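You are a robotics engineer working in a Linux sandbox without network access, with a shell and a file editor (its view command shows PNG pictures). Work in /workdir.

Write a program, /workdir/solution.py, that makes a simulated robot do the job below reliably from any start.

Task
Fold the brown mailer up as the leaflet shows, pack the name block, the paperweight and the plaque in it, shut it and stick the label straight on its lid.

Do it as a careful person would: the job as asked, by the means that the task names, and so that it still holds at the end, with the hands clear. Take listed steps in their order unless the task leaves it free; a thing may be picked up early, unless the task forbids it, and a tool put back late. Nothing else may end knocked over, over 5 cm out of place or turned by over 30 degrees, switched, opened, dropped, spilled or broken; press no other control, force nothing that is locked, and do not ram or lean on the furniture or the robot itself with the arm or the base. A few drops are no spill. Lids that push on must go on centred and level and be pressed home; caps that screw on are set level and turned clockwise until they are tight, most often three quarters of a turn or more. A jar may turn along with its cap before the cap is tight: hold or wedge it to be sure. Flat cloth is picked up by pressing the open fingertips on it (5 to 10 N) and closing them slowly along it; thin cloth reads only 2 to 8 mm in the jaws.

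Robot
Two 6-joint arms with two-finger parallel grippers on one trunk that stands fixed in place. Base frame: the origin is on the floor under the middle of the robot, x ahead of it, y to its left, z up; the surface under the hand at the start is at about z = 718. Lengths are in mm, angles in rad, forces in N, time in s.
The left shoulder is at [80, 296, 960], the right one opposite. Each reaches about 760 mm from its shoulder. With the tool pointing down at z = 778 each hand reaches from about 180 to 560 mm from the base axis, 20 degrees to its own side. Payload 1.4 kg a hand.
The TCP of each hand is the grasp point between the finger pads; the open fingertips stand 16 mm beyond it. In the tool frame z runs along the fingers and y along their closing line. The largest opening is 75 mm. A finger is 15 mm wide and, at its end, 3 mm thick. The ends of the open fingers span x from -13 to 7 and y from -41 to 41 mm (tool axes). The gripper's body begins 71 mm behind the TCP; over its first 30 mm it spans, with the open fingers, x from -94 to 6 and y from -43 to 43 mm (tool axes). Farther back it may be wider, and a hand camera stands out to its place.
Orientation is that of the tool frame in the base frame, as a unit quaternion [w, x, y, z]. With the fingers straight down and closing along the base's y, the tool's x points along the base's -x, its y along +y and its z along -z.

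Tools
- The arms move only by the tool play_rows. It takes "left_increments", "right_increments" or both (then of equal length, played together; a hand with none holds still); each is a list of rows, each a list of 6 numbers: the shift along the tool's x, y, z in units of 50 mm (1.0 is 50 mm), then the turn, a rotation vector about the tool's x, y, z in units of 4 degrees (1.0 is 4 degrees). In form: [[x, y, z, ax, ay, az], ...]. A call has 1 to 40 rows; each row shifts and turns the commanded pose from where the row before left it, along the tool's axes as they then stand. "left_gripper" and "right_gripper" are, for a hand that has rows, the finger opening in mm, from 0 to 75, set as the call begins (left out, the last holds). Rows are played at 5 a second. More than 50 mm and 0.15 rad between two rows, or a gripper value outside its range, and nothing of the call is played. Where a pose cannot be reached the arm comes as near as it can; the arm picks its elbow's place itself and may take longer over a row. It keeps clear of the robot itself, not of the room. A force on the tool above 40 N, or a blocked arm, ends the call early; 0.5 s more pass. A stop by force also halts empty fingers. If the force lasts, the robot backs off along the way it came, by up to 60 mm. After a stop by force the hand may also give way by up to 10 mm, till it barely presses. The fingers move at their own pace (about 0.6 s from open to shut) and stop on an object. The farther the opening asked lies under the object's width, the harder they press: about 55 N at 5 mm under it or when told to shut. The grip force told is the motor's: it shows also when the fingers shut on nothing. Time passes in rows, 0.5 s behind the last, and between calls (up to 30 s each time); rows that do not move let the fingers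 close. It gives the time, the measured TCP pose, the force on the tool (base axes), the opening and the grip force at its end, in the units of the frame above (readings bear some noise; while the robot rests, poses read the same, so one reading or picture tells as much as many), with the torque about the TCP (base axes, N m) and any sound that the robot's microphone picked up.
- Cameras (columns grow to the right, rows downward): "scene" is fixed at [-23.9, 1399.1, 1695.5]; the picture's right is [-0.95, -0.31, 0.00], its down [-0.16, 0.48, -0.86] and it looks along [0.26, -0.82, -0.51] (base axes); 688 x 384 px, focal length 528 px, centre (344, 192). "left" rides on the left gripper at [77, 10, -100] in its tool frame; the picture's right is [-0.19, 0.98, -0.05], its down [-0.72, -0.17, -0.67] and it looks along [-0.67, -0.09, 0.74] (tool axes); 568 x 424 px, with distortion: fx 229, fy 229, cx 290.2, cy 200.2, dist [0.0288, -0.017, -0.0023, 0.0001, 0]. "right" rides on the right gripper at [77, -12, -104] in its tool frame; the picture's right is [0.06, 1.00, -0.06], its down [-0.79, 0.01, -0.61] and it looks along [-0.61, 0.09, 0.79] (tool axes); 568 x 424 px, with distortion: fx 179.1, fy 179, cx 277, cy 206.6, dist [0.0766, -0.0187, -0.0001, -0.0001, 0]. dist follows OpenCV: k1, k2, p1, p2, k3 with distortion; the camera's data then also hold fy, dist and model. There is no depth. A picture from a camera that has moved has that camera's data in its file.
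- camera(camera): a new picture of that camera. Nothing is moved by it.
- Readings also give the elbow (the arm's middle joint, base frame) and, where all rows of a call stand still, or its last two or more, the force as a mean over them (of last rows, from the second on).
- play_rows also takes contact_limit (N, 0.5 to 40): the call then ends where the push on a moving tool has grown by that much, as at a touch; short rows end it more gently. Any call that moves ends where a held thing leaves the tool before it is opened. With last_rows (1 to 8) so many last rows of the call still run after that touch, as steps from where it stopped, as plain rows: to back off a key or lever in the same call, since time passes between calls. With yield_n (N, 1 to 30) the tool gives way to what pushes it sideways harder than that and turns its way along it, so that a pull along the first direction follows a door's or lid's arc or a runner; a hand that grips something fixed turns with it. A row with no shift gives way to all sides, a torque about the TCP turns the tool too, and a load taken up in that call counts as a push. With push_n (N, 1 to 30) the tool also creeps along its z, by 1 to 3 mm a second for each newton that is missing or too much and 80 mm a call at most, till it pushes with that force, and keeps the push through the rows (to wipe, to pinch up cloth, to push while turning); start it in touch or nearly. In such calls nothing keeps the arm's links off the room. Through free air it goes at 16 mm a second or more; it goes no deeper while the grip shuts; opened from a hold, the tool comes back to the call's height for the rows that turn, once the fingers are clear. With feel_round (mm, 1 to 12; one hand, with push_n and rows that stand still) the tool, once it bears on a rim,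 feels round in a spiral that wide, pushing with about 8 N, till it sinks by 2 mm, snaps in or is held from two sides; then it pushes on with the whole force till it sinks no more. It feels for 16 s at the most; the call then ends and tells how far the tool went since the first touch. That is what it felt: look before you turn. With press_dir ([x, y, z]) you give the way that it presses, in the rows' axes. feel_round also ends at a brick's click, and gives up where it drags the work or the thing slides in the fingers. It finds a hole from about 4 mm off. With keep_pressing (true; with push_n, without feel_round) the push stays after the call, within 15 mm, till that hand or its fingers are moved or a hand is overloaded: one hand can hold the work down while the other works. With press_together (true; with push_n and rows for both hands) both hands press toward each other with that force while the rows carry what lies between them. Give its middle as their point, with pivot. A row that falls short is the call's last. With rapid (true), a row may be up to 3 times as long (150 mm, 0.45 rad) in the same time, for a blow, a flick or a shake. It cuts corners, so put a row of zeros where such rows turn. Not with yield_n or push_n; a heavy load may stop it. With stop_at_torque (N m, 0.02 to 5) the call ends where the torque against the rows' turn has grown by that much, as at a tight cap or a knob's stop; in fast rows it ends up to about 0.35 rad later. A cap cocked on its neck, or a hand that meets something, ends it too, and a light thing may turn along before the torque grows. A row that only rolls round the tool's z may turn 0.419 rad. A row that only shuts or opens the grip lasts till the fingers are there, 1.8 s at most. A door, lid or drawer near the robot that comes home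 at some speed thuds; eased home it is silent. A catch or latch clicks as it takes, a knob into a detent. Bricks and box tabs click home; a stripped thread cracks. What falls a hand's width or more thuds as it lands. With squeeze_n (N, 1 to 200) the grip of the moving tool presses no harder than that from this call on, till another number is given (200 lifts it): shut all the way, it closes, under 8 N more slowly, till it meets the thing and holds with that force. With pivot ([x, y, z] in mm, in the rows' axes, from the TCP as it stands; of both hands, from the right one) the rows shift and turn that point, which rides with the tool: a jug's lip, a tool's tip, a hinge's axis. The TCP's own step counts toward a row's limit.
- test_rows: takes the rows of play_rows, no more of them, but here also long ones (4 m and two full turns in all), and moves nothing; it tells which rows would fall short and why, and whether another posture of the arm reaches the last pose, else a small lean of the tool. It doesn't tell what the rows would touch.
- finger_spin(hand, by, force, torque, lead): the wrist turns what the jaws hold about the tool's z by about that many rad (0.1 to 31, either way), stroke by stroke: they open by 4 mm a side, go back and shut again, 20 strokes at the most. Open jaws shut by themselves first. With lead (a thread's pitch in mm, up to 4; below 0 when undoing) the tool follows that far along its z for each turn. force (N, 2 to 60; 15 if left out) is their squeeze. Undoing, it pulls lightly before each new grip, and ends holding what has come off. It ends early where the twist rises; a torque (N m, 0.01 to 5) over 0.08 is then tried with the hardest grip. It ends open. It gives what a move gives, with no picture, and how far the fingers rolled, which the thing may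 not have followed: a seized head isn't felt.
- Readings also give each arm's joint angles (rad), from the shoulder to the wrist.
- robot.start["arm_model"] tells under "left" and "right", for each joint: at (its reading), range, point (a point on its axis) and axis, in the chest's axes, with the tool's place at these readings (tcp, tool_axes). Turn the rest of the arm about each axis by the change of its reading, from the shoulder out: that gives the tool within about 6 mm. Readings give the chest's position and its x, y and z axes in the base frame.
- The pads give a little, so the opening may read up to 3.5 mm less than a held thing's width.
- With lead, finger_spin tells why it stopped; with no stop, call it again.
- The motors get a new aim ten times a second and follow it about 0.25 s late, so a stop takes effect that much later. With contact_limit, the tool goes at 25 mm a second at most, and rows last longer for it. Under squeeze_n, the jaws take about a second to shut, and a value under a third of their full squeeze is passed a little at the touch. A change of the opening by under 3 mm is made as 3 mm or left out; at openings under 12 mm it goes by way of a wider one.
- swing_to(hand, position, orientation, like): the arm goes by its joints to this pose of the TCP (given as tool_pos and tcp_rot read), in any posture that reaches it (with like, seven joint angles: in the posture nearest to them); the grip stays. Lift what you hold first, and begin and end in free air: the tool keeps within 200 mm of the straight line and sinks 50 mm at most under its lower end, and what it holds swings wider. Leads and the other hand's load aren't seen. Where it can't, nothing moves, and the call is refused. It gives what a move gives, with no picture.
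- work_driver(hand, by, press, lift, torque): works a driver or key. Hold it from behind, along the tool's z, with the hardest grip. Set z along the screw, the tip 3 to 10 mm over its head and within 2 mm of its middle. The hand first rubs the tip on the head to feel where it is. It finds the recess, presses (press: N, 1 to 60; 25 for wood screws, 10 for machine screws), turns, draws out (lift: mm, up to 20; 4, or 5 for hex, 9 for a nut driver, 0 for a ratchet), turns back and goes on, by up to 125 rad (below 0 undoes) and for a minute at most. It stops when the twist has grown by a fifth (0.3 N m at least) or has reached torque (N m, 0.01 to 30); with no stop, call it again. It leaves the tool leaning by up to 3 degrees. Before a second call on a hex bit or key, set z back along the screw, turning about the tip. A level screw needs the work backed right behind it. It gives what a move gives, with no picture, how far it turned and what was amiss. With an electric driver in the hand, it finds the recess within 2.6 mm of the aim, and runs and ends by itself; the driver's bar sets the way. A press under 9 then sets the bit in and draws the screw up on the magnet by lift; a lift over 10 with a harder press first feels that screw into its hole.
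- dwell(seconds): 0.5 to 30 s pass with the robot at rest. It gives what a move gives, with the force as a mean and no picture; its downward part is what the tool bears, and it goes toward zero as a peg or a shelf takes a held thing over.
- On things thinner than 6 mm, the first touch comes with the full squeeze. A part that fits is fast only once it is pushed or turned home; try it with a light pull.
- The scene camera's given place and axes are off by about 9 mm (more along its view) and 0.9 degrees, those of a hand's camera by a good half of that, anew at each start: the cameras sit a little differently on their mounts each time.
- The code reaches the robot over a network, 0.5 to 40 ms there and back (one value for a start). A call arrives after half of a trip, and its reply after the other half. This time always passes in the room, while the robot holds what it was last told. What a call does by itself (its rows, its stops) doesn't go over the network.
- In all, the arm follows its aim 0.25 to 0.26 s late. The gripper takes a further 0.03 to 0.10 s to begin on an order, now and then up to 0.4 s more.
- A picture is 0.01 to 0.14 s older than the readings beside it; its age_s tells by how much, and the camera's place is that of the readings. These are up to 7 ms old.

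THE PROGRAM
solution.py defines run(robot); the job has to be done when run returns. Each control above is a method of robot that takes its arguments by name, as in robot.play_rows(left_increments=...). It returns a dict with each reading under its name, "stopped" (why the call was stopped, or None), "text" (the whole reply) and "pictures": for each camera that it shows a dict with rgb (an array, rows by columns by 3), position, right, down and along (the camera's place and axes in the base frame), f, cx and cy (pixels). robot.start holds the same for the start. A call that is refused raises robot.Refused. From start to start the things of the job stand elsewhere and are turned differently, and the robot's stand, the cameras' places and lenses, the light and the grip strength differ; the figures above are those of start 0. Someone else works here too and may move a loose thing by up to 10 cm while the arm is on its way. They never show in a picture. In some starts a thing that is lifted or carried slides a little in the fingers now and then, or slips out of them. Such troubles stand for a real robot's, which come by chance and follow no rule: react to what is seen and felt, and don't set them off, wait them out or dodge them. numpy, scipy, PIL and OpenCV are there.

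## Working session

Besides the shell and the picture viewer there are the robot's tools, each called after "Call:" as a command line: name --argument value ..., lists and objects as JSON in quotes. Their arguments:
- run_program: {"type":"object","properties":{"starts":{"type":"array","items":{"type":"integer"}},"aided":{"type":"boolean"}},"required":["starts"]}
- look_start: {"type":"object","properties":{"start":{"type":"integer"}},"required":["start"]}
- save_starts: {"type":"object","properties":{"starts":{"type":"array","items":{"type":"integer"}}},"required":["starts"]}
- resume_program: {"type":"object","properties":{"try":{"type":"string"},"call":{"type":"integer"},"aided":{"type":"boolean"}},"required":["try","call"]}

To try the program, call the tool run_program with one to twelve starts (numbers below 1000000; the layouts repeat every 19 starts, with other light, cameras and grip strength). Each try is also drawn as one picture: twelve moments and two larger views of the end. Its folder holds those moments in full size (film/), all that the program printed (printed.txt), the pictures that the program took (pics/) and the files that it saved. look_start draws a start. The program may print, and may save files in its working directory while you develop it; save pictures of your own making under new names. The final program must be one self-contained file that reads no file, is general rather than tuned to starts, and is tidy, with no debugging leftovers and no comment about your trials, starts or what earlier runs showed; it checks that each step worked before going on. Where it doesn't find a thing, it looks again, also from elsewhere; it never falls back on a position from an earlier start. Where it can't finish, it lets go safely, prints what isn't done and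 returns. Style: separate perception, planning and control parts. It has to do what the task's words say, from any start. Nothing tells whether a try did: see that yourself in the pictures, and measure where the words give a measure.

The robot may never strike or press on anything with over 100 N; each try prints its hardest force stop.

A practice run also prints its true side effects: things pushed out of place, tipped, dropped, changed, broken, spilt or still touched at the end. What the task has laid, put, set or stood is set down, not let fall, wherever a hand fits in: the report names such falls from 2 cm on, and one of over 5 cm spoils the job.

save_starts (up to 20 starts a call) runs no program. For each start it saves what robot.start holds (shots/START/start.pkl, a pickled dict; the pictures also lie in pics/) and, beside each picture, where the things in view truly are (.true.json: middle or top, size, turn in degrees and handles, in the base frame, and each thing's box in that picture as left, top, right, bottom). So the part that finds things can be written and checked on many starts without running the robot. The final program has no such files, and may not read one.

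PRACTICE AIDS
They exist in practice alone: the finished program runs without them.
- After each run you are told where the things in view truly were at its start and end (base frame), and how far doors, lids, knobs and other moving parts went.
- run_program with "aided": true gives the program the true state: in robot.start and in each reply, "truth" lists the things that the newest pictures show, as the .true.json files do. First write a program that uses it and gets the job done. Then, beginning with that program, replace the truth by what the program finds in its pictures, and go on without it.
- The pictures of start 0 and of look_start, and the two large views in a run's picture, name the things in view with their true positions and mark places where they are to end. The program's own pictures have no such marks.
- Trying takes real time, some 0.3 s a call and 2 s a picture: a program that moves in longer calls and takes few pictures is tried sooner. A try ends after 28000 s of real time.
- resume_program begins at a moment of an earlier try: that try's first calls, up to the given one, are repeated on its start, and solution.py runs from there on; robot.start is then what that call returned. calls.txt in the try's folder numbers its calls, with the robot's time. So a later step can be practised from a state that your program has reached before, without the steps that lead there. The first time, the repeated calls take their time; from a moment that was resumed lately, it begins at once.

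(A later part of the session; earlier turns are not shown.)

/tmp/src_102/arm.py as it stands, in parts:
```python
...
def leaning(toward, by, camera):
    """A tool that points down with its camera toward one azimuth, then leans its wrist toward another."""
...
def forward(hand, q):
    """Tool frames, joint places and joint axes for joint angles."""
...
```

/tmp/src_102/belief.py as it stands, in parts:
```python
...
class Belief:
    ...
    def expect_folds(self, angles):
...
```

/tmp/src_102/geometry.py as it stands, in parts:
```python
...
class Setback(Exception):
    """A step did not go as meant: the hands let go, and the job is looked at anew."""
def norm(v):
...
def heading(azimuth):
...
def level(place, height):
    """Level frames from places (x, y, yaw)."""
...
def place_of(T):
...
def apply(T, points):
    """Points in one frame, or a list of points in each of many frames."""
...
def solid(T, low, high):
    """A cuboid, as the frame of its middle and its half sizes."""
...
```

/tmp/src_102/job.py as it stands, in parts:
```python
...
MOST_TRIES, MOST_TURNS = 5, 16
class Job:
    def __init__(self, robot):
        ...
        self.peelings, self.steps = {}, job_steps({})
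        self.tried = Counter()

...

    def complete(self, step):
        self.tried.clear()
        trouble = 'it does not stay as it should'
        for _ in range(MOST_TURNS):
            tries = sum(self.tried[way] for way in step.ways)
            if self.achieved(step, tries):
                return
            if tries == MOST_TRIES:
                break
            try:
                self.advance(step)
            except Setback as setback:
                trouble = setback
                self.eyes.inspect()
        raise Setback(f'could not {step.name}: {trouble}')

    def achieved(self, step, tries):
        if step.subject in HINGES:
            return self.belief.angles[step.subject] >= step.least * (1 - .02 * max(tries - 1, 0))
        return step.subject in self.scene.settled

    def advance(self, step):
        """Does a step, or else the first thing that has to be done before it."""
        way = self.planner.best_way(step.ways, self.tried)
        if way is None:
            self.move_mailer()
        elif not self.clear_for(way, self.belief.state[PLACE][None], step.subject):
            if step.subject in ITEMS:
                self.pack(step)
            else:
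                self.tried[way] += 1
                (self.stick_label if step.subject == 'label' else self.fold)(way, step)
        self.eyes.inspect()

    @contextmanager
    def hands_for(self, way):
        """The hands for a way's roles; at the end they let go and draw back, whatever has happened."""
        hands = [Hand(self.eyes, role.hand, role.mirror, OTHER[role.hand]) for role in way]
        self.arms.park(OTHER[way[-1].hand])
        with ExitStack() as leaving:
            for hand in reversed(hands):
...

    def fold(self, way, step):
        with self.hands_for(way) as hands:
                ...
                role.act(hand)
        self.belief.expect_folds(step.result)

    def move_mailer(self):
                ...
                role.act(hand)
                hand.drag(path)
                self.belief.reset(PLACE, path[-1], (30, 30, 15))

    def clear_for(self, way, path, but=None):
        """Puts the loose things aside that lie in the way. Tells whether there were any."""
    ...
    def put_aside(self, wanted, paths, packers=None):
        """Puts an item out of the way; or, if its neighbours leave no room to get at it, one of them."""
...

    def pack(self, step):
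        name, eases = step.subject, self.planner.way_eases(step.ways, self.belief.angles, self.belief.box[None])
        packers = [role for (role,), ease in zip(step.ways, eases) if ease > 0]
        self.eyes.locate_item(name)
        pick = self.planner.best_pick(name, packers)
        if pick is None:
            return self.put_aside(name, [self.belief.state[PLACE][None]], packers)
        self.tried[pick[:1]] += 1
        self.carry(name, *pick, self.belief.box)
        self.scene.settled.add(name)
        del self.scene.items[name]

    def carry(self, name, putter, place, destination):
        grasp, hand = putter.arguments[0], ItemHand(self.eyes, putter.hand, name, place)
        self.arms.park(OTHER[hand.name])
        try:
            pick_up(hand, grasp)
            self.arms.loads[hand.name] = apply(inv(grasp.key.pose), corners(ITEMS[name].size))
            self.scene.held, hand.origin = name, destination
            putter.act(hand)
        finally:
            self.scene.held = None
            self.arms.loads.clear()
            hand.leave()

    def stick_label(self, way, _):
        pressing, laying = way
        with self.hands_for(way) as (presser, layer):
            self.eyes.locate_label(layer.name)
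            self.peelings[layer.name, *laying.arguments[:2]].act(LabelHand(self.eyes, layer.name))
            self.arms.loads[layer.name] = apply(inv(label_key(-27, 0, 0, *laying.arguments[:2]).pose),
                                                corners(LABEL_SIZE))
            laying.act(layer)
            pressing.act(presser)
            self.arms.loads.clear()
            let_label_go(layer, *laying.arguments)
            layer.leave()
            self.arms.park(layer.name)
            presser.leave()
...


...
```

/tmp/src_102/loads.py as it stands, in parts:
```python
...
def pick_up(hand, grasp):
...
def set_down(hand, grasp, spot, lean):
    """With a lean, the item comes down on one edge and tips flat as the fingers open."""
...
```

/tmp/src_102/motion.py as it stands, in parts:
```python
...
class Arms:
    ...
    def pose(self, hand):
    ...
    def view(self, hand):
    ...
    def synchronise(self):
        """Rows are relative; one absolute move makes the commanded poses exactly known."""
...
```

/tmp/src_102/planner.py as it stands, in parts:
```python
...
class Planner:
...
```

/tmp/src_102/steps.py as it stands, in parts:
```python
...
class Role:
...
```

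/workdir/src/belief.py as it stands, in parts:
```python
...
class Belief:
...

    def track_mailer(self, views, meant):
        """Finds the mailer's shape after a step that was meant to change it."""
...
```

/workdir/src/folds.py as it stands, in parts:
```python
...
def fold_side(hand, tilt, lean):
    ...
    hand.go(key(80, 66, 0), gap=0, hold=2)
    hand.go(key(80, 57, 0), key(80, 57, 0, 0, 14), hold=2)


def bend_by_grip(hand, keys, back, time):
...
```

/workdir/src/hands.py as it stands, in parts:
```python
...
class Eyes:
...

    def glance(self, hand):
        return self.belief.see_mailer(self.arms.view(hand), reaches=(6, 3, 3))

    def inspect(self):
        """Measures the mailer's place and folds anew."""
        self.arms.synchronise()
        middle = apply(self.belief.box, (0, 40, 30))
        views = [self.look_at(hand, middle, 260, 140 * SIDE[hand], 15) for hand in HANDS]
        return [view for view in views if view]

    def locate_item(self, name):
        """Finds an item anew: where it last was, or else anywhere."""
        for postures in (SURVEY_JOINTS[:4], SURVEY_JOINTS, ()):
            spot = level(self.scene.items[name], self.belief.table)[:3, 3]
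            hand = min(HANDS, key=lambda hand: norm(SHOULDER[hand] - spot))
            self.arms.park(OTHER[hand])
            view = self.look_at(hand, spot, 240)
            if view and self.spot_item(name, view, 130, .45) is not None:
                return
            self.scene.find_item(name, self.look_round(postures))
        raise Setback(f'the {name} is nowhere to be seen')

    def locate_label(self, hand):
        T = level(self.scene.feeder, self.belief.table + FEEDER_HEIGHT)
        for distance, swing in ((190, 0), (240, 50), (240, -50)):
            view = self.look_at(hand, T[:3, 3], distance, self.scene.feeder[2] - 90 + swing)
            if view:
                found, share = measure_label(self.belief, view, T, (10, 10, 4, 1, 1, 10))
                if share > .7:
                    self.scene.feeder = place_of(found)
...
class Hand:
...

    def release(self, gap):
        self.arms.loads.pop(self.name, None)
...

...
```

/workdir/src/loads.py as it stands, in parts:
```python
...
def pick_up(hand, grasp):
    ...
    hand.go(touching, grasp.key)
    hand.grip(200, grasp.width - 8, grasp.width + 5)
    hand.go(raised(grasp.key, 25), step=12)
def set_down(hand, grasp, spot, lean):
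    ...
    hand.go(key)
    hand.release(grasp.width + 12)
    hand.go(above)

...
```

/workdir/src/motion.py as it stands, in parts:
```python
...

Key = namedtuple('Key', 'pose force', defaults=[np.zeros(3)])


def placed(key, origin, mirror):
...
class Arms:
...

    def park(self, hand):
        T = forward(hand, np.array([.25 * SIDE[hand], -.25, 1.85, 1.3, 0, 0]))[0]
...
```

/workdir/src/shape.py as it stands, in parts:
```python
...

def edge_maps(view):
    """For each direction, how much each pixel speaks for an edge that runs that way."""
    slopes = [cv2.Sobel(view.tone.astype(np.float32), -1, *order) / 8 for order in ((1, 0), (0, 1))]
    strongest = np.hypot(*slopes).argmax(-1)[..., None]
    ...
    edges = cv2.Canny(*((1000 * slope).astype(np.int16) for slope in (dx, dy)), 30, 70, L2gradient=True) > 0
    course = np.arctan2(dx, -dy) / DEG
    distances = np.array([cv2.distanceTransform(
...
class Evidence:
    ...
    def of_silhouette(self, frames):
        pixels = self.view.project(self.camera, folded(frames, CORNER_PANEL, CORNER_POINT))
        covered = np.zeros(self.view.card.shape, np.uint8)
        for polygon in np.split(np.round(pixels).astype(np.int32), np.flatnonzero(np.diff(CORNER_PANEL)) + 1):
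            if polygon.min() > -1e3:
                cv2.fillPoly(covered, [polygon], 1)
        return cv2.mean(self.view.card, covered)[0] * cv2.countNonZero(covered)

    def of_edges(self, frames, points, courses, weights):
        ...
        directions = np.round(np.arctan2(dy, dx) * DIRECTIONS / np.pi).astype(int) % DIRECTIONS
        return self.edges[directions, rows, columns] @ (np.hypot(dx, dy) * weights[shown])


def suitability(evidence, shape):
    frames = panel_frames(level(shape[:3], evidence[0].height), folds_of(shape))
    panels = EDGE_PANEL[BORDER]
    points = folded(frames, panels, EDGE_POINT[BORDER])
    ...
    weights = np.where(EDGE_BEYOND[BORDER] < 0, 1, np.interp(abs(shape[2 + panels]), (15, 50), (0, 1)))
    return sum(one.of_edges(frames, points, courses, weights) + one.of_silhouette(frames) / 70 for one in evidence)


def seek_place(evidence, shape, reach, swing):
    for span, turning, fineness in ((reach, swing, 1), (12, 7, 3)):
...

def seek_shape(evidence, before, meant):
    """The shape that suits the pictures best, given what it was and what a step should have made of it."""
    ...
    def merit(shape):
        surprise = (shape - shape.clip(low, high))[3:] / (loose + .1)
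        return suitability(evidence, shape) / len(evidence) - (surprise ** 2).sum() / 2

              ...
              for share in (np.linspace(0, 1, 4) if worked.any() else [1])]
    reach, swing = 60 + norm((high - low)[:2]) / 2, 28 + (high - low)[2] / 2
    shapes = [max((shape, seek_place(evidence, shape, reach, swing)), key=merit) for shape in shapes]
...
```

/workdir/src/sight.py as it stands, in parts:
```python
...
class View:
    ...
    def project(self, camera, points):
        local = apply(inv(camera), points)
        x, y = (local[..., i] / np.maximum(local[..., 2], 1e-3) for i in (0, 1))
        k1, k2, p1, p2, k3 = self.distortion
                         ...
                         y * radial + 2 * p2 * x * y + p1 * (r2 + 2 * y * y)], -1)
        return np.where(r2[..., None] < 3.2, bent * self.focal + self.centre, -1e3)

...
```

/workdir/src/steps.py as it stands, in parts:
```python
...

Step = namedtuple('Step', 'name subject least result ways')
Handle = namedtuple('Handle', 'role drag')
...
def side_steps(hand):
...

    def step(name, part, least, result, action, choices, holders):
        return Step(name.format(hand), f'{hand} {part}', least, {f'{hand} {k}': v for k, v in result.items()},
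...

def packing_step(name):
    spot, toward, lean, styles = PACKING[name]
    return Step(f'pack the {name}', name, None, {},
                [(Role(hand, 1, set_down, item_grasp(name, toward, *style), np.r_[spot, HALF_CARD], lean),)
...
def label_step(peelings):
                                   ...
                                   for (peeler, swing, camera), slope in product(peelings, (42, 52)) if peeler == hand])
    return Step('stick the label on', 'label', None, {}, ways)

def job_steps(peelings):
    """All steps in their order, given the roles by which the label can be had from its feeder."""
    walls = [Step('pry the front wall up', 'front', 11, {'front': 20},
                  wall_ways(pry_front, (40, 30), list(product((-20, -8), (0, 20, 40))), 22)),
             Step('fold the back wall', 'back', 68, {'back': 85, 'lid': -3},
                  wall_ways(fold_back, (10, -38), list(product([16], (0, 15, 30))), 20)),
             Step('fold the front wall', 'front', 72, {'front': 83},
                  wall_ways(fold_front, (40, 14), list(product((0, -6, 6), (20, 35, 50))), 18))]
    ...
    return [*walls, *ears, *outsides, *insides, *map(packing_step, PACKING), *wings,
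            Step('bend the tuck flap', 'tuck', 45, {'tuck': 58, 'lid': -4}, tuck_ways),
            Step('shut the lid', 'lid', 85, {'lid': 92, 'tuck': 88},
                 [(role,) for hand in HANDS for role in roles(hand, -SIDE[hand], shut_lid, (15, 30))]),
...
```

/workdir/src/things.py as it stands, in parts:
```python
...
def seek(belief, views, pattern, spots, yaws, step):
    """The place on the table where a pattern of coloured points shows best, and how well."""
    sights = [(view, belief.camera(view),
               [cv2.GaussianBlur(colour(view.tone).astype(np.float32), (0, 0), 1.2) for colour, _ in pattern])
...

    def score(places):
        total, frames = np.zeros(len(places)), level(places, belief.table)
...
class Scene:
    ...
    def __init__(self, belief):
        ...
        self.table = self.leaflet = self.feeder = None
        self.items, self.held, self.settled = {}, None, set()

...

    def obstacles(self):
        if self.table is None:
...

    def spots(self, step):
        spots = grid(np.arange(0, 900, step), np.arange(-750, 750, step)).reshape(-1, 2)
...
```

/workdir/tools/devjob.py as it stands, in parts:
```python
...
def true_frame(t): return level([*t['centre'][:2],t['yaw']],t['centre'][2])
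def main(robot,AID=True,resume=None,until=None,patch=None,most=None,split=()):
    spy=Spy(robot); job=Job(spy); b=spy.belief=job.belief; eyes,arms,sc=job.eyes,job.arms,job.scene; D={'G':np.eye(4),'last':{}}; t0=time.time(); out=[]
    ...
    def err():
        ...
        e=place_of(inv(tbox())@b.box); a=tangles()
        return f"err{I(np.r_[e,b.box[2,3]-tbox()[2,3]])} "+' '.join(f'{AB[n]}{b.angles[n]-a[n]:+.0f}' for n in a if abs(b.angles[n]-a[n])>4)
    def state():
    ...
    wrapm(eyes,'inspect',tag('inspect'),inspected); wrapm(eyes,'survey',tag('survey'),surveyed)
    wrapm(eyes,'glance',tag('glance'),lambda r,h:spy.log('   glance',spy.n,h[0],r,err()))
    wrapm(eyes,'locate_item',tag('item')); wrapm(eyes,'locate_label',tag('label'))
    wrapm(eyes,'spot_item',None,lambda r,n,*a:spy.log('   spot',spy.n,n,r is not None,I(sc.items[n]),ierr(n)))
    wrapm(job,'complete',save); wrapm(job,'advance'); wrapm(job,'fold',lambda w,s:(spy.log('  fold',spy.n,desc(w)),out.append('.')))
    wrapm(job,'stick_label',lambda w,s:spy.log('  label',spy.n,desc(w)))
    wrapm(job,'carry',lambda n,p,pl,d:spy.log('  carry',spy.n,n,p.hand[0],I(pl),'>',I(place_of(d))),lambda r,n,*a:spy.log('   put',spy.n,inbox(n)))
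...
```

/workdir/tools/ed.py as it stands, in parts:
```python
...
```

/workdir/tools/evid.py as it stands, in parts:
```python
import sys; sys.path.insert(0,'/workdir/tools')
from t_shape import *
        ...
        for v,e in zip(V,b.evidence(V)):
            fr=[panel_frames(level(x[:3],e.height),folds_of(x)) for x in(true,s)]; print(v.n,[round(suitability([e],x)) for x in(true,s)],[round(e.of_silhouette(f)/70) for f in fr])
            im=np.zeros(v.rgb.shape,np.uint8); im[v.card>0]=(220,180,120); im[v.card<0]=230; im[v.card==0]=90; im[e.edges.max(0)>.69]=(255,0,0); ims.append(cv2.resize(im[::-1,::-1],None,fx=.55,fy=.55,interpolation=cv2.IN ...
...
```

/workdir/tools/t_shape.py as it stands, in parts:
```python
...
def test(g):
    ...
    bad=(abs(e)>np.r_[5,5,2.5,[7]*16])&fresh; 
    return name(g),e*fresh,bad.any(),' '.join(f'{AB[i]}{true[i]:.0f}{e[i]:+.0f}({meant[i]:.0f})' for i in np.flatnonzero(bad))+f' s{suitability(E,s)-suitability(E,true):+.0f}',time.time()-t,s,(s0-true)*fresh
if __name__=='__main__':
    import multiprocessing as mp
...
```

View /workdir/v/a.png

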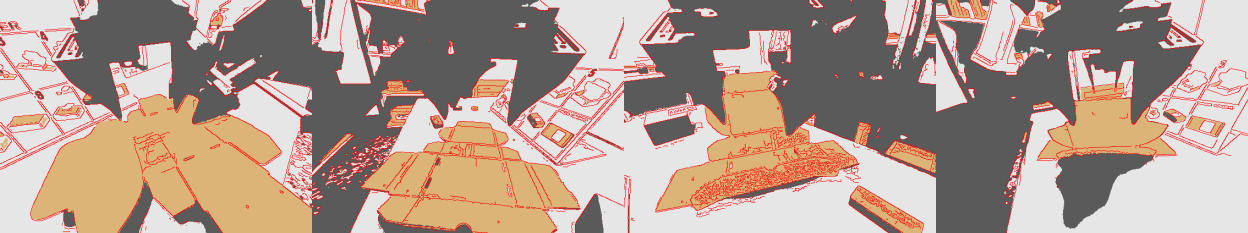

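```bash
cd /workdir && export OMP_NUM_THREADS=1 && cat > /tmp/e.py <<'E'
import sys; sys.path.insert(0,'/workdir/tools')
from ed import *
sub('sight',"np.maximum(local[..., 2], 1e-3)","np.maximum(local[..., 2], 5)")
sub('sight',"return np.where(r2[..., None] < 3.2, bent * self.focal + self.centre, -1e3)","return bent * self.focal + self.centre")
between('shape',"    slopes = [cv2.Sobel","    course =",'''    smooth = 125 * np.log(cv2.GaussianBlur(view.rgb, (0, 0), 1) + 70)
    slopes = [cv2.Sobel(smooth[..., :2] + smooth[..., 1:], -1, *order) / 2 for order in ((1, 0), (0, 1))]
    strongest = np.hypot(*slopes).argmax(-1)[..., None]
    dx, dy = (np.take_along_axis(slope, strongest, -1)[..., 0] for slope in slopes)
    least = max(12, 3 * np.median(np.hypot(dx, dy)[smooth[..., 1] <= np.percentile(smooth[..., 1], 20)]))
    edges = cv2.Canny(dx.astype(np.int16), dy.astype(np.int16), least, 2 * least, L2gradient=True) > 0
''')
sub('shape',"            if polygon.min() > -1e3:\n    ","")
sub('shape','''        return self.edges[directions, rows, columns] @ (np.hypot(dx, dy) * weights[shown])
''','''        lengths = np.hypot(dx, dy) * weights[shown]
        return self.edges[directions, rows, columns] @ lengths, (self.edges[0, rows, columns] != 0) @ lengths
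''')
sub('shape',"def suitability(evidence, shape):\n",'def suitability(evidence, shape):\n    """A score for a shape, and the share of its edges that show."""\n')
between('shape',"    return sum(one.of_edges(","def seek_place",'''    edges, length = np.mean([one.of_edges(frames, points, courses, weights) for one in evidence], 0)
    return edges + np.mean([one.of_silhouette(frames) for one in evidence]) / 70, edges / (length + 1) + .3


''')
sub('shape',"suitability(evidence, shape) / len(evidence) -","suitability(evidence, shape)[0] -")
T='/workdir/tools/t_shape.py'
sub(T,"f' s{suitability(E,s)-suitability(E,true):+.0f}'","f' s{suitability(E,s)[0]-suitability(E,true)[0]:+.0f} q{suitability(E,s0)[1]:.2f}'")
sub(T,"(s0-true)*fresh\n","(s0-true)*fresh,suitability(E,s0)[1]\n")
open(T,'a').write("    print('q',np.percentile([r[7] for r in R if not r[2]],[0,2,10,50])*100)\n")
sub('/workdir/tools/evid.py',"suitability([e],x)","suitability([e],x)[0]")
sub('steps',"{'back': 85, 'lid': -3}","{'back': 85, 'lid': -18, 'right back ear': -12, 'left back ear': -12}")
sub('steps',"{'front': 83}","{'front': 85, 'right front ear': -16, 'left front ear': -16}")
E
python /tmp/e.py; time python tools/t_shape.py 1 | cut -c1-200
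```

```text
085_38:78 x358-47(352) y75-22(54) yaw-168+12(-104) s-105 q0.23
085_39:407 rw21-21(-0) s-12 q0.72
085_41:134 b-0+17(85) s+15 q0.35
085_42:144 f17+28(85) s-6 q0.71
085_42:157 f14+43(85) b76+8(81) lfe0-17(-16) s+1 q0.67
085_42:187 x297-11(370) y209-31(64) yaw7+7(7) f14+20(85) b89-13(76) rfe-0-13(-16) lfe-0-29(-16) s-91 q0.39
085_43:196 rfe-1+13(85) s+4 q0.80
085_43:367 lbe72+7(84) s-6 q0.57
085_43:412 rt31+12(90) ri64-10(90) lbe84-13(72) s+12 q0.80
085_46:164 y54-11(101) yaw196-5(170) f84-86(85) b69+14(82) l25-16(24) s+27 q0.35
086_41:166 t-26+27(1) s-18 q0.69
086_43:167 lfe-16+23(-16) s+5 q0.78
086_45:190 x373-8(364) y62-30(3) b71+7(85) s+89 q0.54
087_38:99 x367-47(352) y86-29(54) yaw-162+14(-104) s-133 q0.20
090_43:459 rt33+8(90) ri70-9(90) s+17 q0.79
091_43:439 f88-8(80) rt38+7(90) s-11 q0.61
091_43:470 rt38+18(90) ri68-17(90) s+3 q0.78
092_43:450 f88-8(80) rt57+16(90) ri35-16(90) s-11 q0.61
092_43:494 rt83-30(90) ri19+33(90) s-1 q0.79
093_43:503 rt22-7(90) ri35+8(90) s+0 q0.76
094_43:456 f88-7(80) l-15+22(-14) s-21 q0.60
095_43:607 li21+8(90) s+37 q0.77
096_43:557 li72-17(90) s-2 q0.72
098_43:551 lfe116-21(90) s-15 q0.70
098_43:611 li7+77(90) s-14 q0.71
099_43:491 li21+8(90) s+32 q0.80
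284 bad 26 time 1.386700450534552 x1.7 y1.5 yaw0.6 f2.7 b1.3 l2.0 t0.9 rfe2.6 rbe1.6 rw0.2 ro0.4 rt0.4 ri0.3 lfe2.4 lbe2.0 lw0.2 lo0.2 lt0.1 li0.1
before filter x2.1 y2.0 yaw0.9 f3.9 b2.1 l2.8 t0.7 rfe2.6 rbe1.6 rw0.1 ro0.6 rt0.4 ri0.4 lfe2.6 lbe1.3 lw0.0 lo0.1 lt0.0 li0.0
q [44.8 54.8 61.7 77.9]
real	3m22.653s
user	6m34.174s
sys	0m6.196s
```

```bash
cd /workdir && export OMP_NUM_THREADS=1 && cat > tools/t_glance.py <<'E'
import sys; sys.path.insert(0,'/workdir/tools')
from t_shape import *
import multiprocessing as mp
def f(e):
    v=load(e[0]); b=v.b; E=b.evidence([v]); r=np.random.default_rng(v.n); s=b.shape; m=s.copy(); m[:2]+=heading(r.uniform(0,360))[:2]*r.uniform(15,80)
    return e[2][7:],suitability(E,s)[1],suitability(E,m)[1],e[0][14:]
R=mp.Pool(2).map(f,[e for e in IDX if e[2].startswith('glance') and int(e[0][14:17])>=int(sys.argv[1])])
for t in dict.fromkeys(r[0] for r in R):
    a=np.array([r[1:3] for r in R if r[0]==t])*100; print(t,len(a),np.percentile(a[:,0],[0,10,50]).round(),np.percentile(a[:,1],[50,90]).round())
print([(r[3],round(r[1],2)) for r in sorted(R,key=lambda r:r[1])[:8]])
E
python tools/t_glance.py 87
```

```text
pry the front wall up 21 [ 3. 42. 65.] [ 9. 14.]
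fold the back wall 26 [35. 47. 69.] [14. 34.]
fold the front wall 18 [15. 42. 65.] [17. 34.]
fold the right front ear 13 [21. 57. 76.] [18. 26.]
fold the right back ear 8 [23. 39. 69.] [ 8. 12.]
fold the left front ear 10 [57. 59. 66.] [16. 28.]
fold the left back ear 8 [51. 54. 60.] [11. 19.]
raise the right side 32 [57. 62. 72.] [13. 23.]
raise the left side 11 [52. 55. 67.] [12. 30.]
roll the right side in 26 [30. 33. 65.] [17. 27.]
roll the left side in 33 [38. 47. 58.] [19. 48.]
bend the right wing 2 [62. 63. 68.] [22. 24.]
crimp the right wing 8 [58. 60. 65.] [15. 22.]
bend the left wing 4 [57. 59. 65.] [23. 30.]
crimp the left wing 4 [62. 63. 65.] [25. 31.]
bend the tuck flap 4 [43. 48. 63.] [13. 20.]
shut the lid 7 [53. 56. 65.] [ 6. 12.]
stick the label on 2 [55. 57. 66.] [6. 6.]
[('087_start48/obs/0046.pkl', np.float64(0.03)), ('087_start43/obs/0160.pkl', np.float64(0.15)), ('087_start46/obs/0166.pkl', np.float64(0.21)), ('087_start46/obs/0186.pkl', np.float64(0.23)), ('087_start48/obs/0076.pkl', np.float64(0.24)), ('094_start43/obs/0423.pkl', np.float64(0.3)), ('093_start43/obs/0473.pkl', np.float64(0.31)), ('087_start43/obs/0421.pkl', np.float64(0.33))]
```

```bash
cd /workdir && export OMP_NUM_THREADS=1 && cat > /tmp/e.py <<'E'
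import sys; sys.path.insert(0,'/workdir/tools')
from ed import *
# shape
sub('shape',"def edge_maps(view):",'''def silhouette(view, camera, frames, panels=range(len(NAMES))):
    """The pixels that some panels cover."""
    pixels = np.round(view.project(camera, folded(frames, CORNER_PANEL, CORNER_POINT))).astype(np.int32)
    covered = np.zeros(view.card.shape, np.uint8)
    for panel in panels:
        cv2.fillPoly(covered, [pixels[CORNER_PANEL == panel]], 1)
    return covered


def edge_maps(view):''')
between('shape',"        pixels = self.view.project(self.camera, folded(frames, CORNER","        return cv2.mean","        covered = silhouette(self.view, self.camera, frames)\n")
sub('shape',"def seek_shape(evidence, before, meant):","def seek_shape(evidence, before, meant, doubt=1):")
sub('shape',"60 + norm((high - low)[:2]) / 2, 28 +","60 * doubt + norm((high - low)[:2]) / 2, 28 * doubt +")
between('belief',"    def track_mailer(",None,'''    def track_mailer(self, views, meant, doubt):
        """Finds the mailer's shape after a step that was meant to change it. Tells whether it did."""
        evidence = self.evidence(views)
        shape = seek_shape(evidence, self.shape, meant, doubt)
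        if suitability(evidence, shape)[1] < .55 - .06 * doubt:
            return False
        self.reset(SHAPE, shape, np.r_[3, 3, 1.2, .3 + .7 * looseness(folds_of(shape))])
        for view in views:
            self.see_mailer(view, reaches=(5, 3, 3))
        return True

    def confirm_mailer(self, view):
        """Refines the state by a near picture. Tells whether the mailer is still where it was."""
        self.see_mailer(view, reaches=(6, 3, 3))
        evidence = self.evidence([view])
        shown = suitability(evidence, self.shape)[1]
        return shown > .4 or shown > max(
            .12, suitability(evidence, seek_shape(evidence, self.shape, self.shape))[1] - .35)
''')
# scene
sub('things',"self.items, self.held, self.settled = {}, None, set()","self.items, self.held, self.intent = {}, None, {}")
between('things',"    def obstacles(self):","    def spots(",'''    def meant_shape(self):
        """The mailer's shape if the last action, whose outcome is not yet seen, did as it was meant to."""
        return np.r_[self.intent.get('place', self.belief.shape[:3]),
                     [self.intent.get(name, angle) for name, angle in self.belief.angles.items()]]

    def obstacles(self):
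        if self.table is None:
            return TRUNK + [solid(np.eye(4), (-900, -900, 0), (900, 900, self.belief.table + 90))]
        solids = [solid(np.eye(4), (-900, -900, 0), (900, 900, self.belief.table))]
        for shape in np.linspace(self.belief.shape, self.meant_shape(), 3 if self.intent else 1):
            solids += panel_solids(level(shape[:3], self.belief.box[2, 3]), folds_of(shape))
        return solids + self.fixtures() + self.item_solids(but=self.held)

''')
between('things',"    sights = [(view, belief.camera(view),","    def score(places):",'''    sights, panels = [], panel_frames(belief.box, belief.angles)
    for view in views:
        free = 1 - silhouette(view, belief.camera(view), panels, np.flatnonzero(panels[:, 2, 2] < .9))
        sights.append((view, belief.camera(view), [
            cv2.GaussianBlur((colour(view.tone) * free).astype(np.float32), (0, 0), 1.2) for colour, _ in pattern]))

''')
# eyes
between('hands',"    def glance(self","    def locate_item(",'''    def glance(self, hand):
        if not self.belief.confirm_mailer(self.arms.view(hand)):
            raise Setback('the mailer has moved')

    def views_of(self, target, distance):
        """Pictures from both sides and from the front, as far as the arms can get them."""
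        views = []
        for hand in sorted(HANDS, key=self.arms.is_parked):
            for azimuth in (150, 95):
                try:
                    self.arms.park(OTHER[hand])
                    views.append(self.look_at(hand, target, distance, azimuth * SIDE[hand], 15))
                except Setback:
                    self.arms.synchronise()
        return [view for view in views if view]

    def inspect(self, intent):
        """Measures the mailer's place and folds anew."""
        self.arms.synchronise()
        self.scene.intent = intent
        meant = self.scene.meant_shape()
        for doubt in (1, 2, 3):
            views = self.views_of(apply(level(meant[:3], self.belief.table), (0, 20, 40)), 210 + 50 * doubt)
            if views and self.belief.track_mailer(views, meant, doubt):
                self.scene.intent = {}
                return
        raise Setback('the mailer cannot be made out')

''')
between('motion',"    def park(self",None,'''    def is_parked(self, hand):
        return np.allclose(PARKED[hand], self.goal[hand].pose)

    def park(self, hand):
        if not self.is_parked(hand):
            self.travel(hand, PARKED[hand], 75)
''')
sub('motion',"defaults=[np.zeros(3)])\n","defaults=[np.zeros(3)])\nPARKED = {hand: forward(hand, np.array([.25 * SIDE[hand], -.25, 1.85, 1.3, 0, 0]))[0] for hand in HANDS}\n")
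# steps
sub('steps',"'name subject least result ways'","'name subject least result ways'")
between('steps',"    def step(name, part, least","def packing_step",'''    def step(name, least, result, action, choices, holders, subject=None):
        least, result = ({f'{hand} {part}': angle for part, angle in folds.items()} for folds in (least, result))
        return Step(name.format(hand), subject, least, result, list(product(roles(hand, mirror, action, *choices),
                                                                            holders)))

    rolling = step('roll the {} side in', {'outer': 80, 'inner': 72},
                   dict.fromkeys(('outer', 'top', 'inner', 'front ear', 'back ear'), 90),
                   fold_side, ((0, 15), (28, 20)), upright, 'tabs')
    rolling.result.update(front=90, back=90)
    return ([step(f'fold the {{}} {end} ear', {f'{end} ear': 66}, {f'{end} ear': 85}, fold_ear,
                  ([end], [leaning(toward, 49, camera + roll) for roll in (0, 20)]), on_floor)
             for end, toward, camera in (('front', -10, -125), ('back', -30, -133))],
            [step('raise the {} side', {'outer': 22}, {'outer': 38}, raise_side, ((0, 15), (50, 44, 38)), on_floor)],
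            [rolling],
            [step('bend the {} wing', {'wing': 35}, {'wing': 55}, bend_wing, [(50, 65)], on_front),
             step('crimp the {} wing', {'wing': 84}, {'wing': 92}, crimp_wing, [(65, 55)], on_front)])


''')
sub('steps',"name, None, {},","name, {}, {},"); sub('steps',"'label', None, {}","'label', {}, {}")
sub('steps',"'front', 11,","None, {'front': 11},"); sub('steps',"'back', 68,","None, {'back': 68},\n                 "); sub('steps',"'front', 72,","None, {'front': 72},\n                 ")
sub('steps',"'tuck', 45, {'tuck': 58, 'lid': -4}","None, {'tuck': 45}, {'tuck': 58, 'lid': -10}"); sub('steps',"'lid', 85,","None, {'lid': 85},")
sub('folds',"    hand.go(key(80, 57, 0), key(80, 57, 0, 0, 14), hold=2)\n","    hand.go(key(80, 57, 0), key(80, 57, 0, 0, 14), hold=2)\n    hand.expect(hand.heard_click(), 'the tabs do not click home')\n")
sub('loads',"grasp.width - 8, grasp.width + 5","12, grasp.width + 8")
sub('loads',"    hand.release(grasp.width + 12)\n","    hand.expect(hand.holds(), 'the thing has slipped from the fingers')\n    hand.release(grasp.width + 12)\n")
sub('hands',"    def release(self, gap):","    def holds(self):\n        return self.gripping and self.arms.reading[self.name].gap > 10\n\n    def release(self, gap):")
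# job
between('job',"    def complete(self","    @contextmanager",'''    def complete(self, step):
        """Works at a step, and looks at the outcome, until it is done."""
        self.tried.clear()
        trouble, went_through = 'it does not stay as it should', False
        for _ in range(MOST_TURNS):
            tries = sum(self.tried[way] for way in step.ways)
            if self.achieved(step, tries, went_through):
                return
            if tries == MOST_TRIES:
                break
            self.intent = {}
            try:
                went_through |= self.advance(step)
            except Setback as setback:
                trouble = setback
            self.eyes.inspect(self.intent)
        raise Setback(f'could not {step.name}: {trouble}')

    def achieved(self, step, tries, went_through):
        """Folds are judged by the eye, more leniently after some tries; a subject also by the hand."""
        leniency = 1 - .02 * max(tries - 1, 0)
        return (all(self.belief.angles[name] >= least * leniency for name, least in step.least.items())
                and (went_through or not step.subject or step.subject == 'tabs' and tries > 2))

    def advance(self, step):
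        """Does a step and gives True, or else does the first thing that has to be done before it."""
        way = self.planner.best_way(step.ways, self.tried)
        if way is None:
            self.move_mailer()
            return False
        if self.clear_for(way, self.belief.state[PLACE][None], step.subject):
            return False
        if step.subject in ITEMS:
            return self.pack(step)
        self.tried[way] += 1
        self.intent = step.result
        (self.stick_label if step.subject == 'label' else self.fold)(way)
        return True

''')
sub('job',"def fold(self, way, step):","def fold(self, way):"); sub('job',"        self.belief.expect_folds(step.result)\n","")
sub('job',"""                hand.drag(path)
                self.belief.reset(PLACE, path[-1], (30, 30, 15))
""","""                self.intent = {'place': path[-1]}
                hand.drag(path)
""")
sub('job',"self.tried = Counter()","self.tried, self.intent = Counter(), {}")
sub('job',"def stick_label(self, way, _):","def stick_label(self, way):")
between('job',"    def pack(self","    def stick_label",'''    def pack(self, step):
        """Puts an item into the mailer and gives True, or else puts it where a hand can get it for that."""
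        name, eases = step.subject, self.planner.way_eases(step.ways, self.belief.angles, self.belief.box[None])
        packers = [role for (role,), ease in zip(step.ways, eases) if ease > 0]
        self.eyes.locate_item(name)
        if not self.scene.in_mailer(name):
            pick = self.planner.best_pick(name, packers)
            if pick is None:
                self.put_aside(name, [self.belief.state[PLACE][None]], packers)
                return False
            self.tried[pick[:1]] += 1
            self.carry(name, *pick, self.belief.box)
        del self.scene.items[name]
        return True

    def carry(self, name, putter, place, destination):
        """Takes an item to its destination; if that fails, it goes back to where it lay."""
        grasp, hand = putter.arguments[0], ItemHand(self.eyes, putter.hand, name, place)
        self.arms.park(OTHER[hand.name])
        source = hand.origin
        try:
            pick_up(hand, grasp)
            self.arms.loads[hand.name] = apply(inv(grasp.key.pose), corners(ITEMS[name].size))
            self.scene.held, hand.origin = name, destination
            putter.act(hand)
        except Setback:
            if hand.holds():
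                self.arms.synchronise()
                hand.origin = source
                set_down(hand, grasp, np.zeros(3), 0)
            self.scene.items[name][:2] = self.arms.pose(hand.name)[:2, 3] if self.scene.held else self.scene.items[name][:2]
            raise
        finally:
            self.scene.held = None
            self.arms.loads.clear()
            hand.leave()

''')
sub('job',"            self.scene.items[name][:2] = self.arms.pose(hand.name)[:2, 3] if self.scene.held else self.scene.items[name][:2]\n","            if self.scene.held:\n                self.scene.items[name] = place_of(self.arms.pose(hand.name))\n")
sub('things',"    def meant_shape(self):",'''    def in_mailer(self, name):
        return panel_at(*place_of(inv(self.belief.box) @ level(self.items[name], 0))[:2]) == 0

    def meant_shape(self):''')
D='/workdir/tools/devjob.py'
sub(D,"lambda w,s:(spy.log('  fold'","lambda w:(spy.log('  fold'"); sub(D,"lambda w,s:spy.log('  label'","lambda w:spy.log('  label'")
sub(D,"h[0],r,err()","h[0],err()")
sub(D,"    wrapm(eyes,'locate_item'","""    os.makedirs('meant',exist_ok=True); wrapm(b,'track_mailer',lambda v,m,d:pickle.dump(m,open('meant/%04d.pkl'%spy.n,'wb')),lambda r,v,m,d:r or spy.log('!!',spy.n,'lost',d,len(v)))
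    wrapm(eyes,'locate_item'""")
sub(D,"AID=True","AID=False")
sub(D,"abs(b.angles[n]-a[n])>4","abs(b.angles[n]-a[n])>(9 if n[-3:] in('top','ner') else 5)")
E
python /tmp/e.py; cat tools/l.py; python -m pyflakes --version; python -m pycodestyle --version; cd src; python -c "import job"
```

```text
import sys,glob,re
lo=int(sys.argv[2]) if len(sys.argv)>2 else 0
for d in sorted(glob.glob('/workdir/runs/'+sys.argv[1]+'*')):
    o='== '+d.split('/')[-1]; last=None; step=0
    for l in open(d+'/log.txt'):
        l=l.strip()
        if l.startswith('STEP'): step=int(l.split()[1])
        if step<lo or l.startswith(('glance','spot','END','survey')): continue
        if l.startswith('STEP'): o+=f'\nS{step}@{l.split()[-1]}'; continue
        l=re.sub(r'^fold (\d+) (\S+) \w+(\[.*?\]) r\d+( \+ \S+ \w+\[.*\] (r\d+))?',lambda m:f'F{m[1]} {m[2]}{m[3]}{m[5] or ""}'.replace("'front'",'').replace("'back'",'').replace(', ',','),l)
        l=re.sub(r'^move (\d+) (\S+) (\w)\S+.* r\d+ (\S+) (\S+) .*',r'M\1 \2\4>\5',l)
        l=re.sub(r'stopped in row (\d+) \((\w)\w+ hand\): the force.* at (\d+ N).*',r'\2 row\1 \3',l); l=re.sub(r'a move ended early.*@','early @',l); l=re.sub(r'(fold|expect|advance|move_mailer):\d+ ?','',l)
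        l=re.sub(r'the (\w)\w+ (\w+) leant on something, up to',r'\1 \2',l); l=l.replace('the finger slipped off the edge','slip')
        l=re.sub(r'^= \d+ t\d+ ','=',l)
        if l.startswith('='):
            p=l.split()[0]
            if p==last: l='='+l[len(p):]
            last=p
        key=re.sub(r'\d+','',l)
        if l[0] in '!>' and key in re.sub(r'\d+','',o[-250:]) or l=='=' and o.endswith('='): continue
        o+=' '+l[:90]
    print(o)
python3.13: No module named pyflakes
python3.13: No module named pycodestyle
```

```bash
cd /workdir && cat > solution.py <<'E'
import sys; sys.path.insert(0,'/workdir/tools')
from devjob import main
def run(robot): main(robot,most=3)
E
cp solution.py tools/full.py
```

```text
(no output)
```

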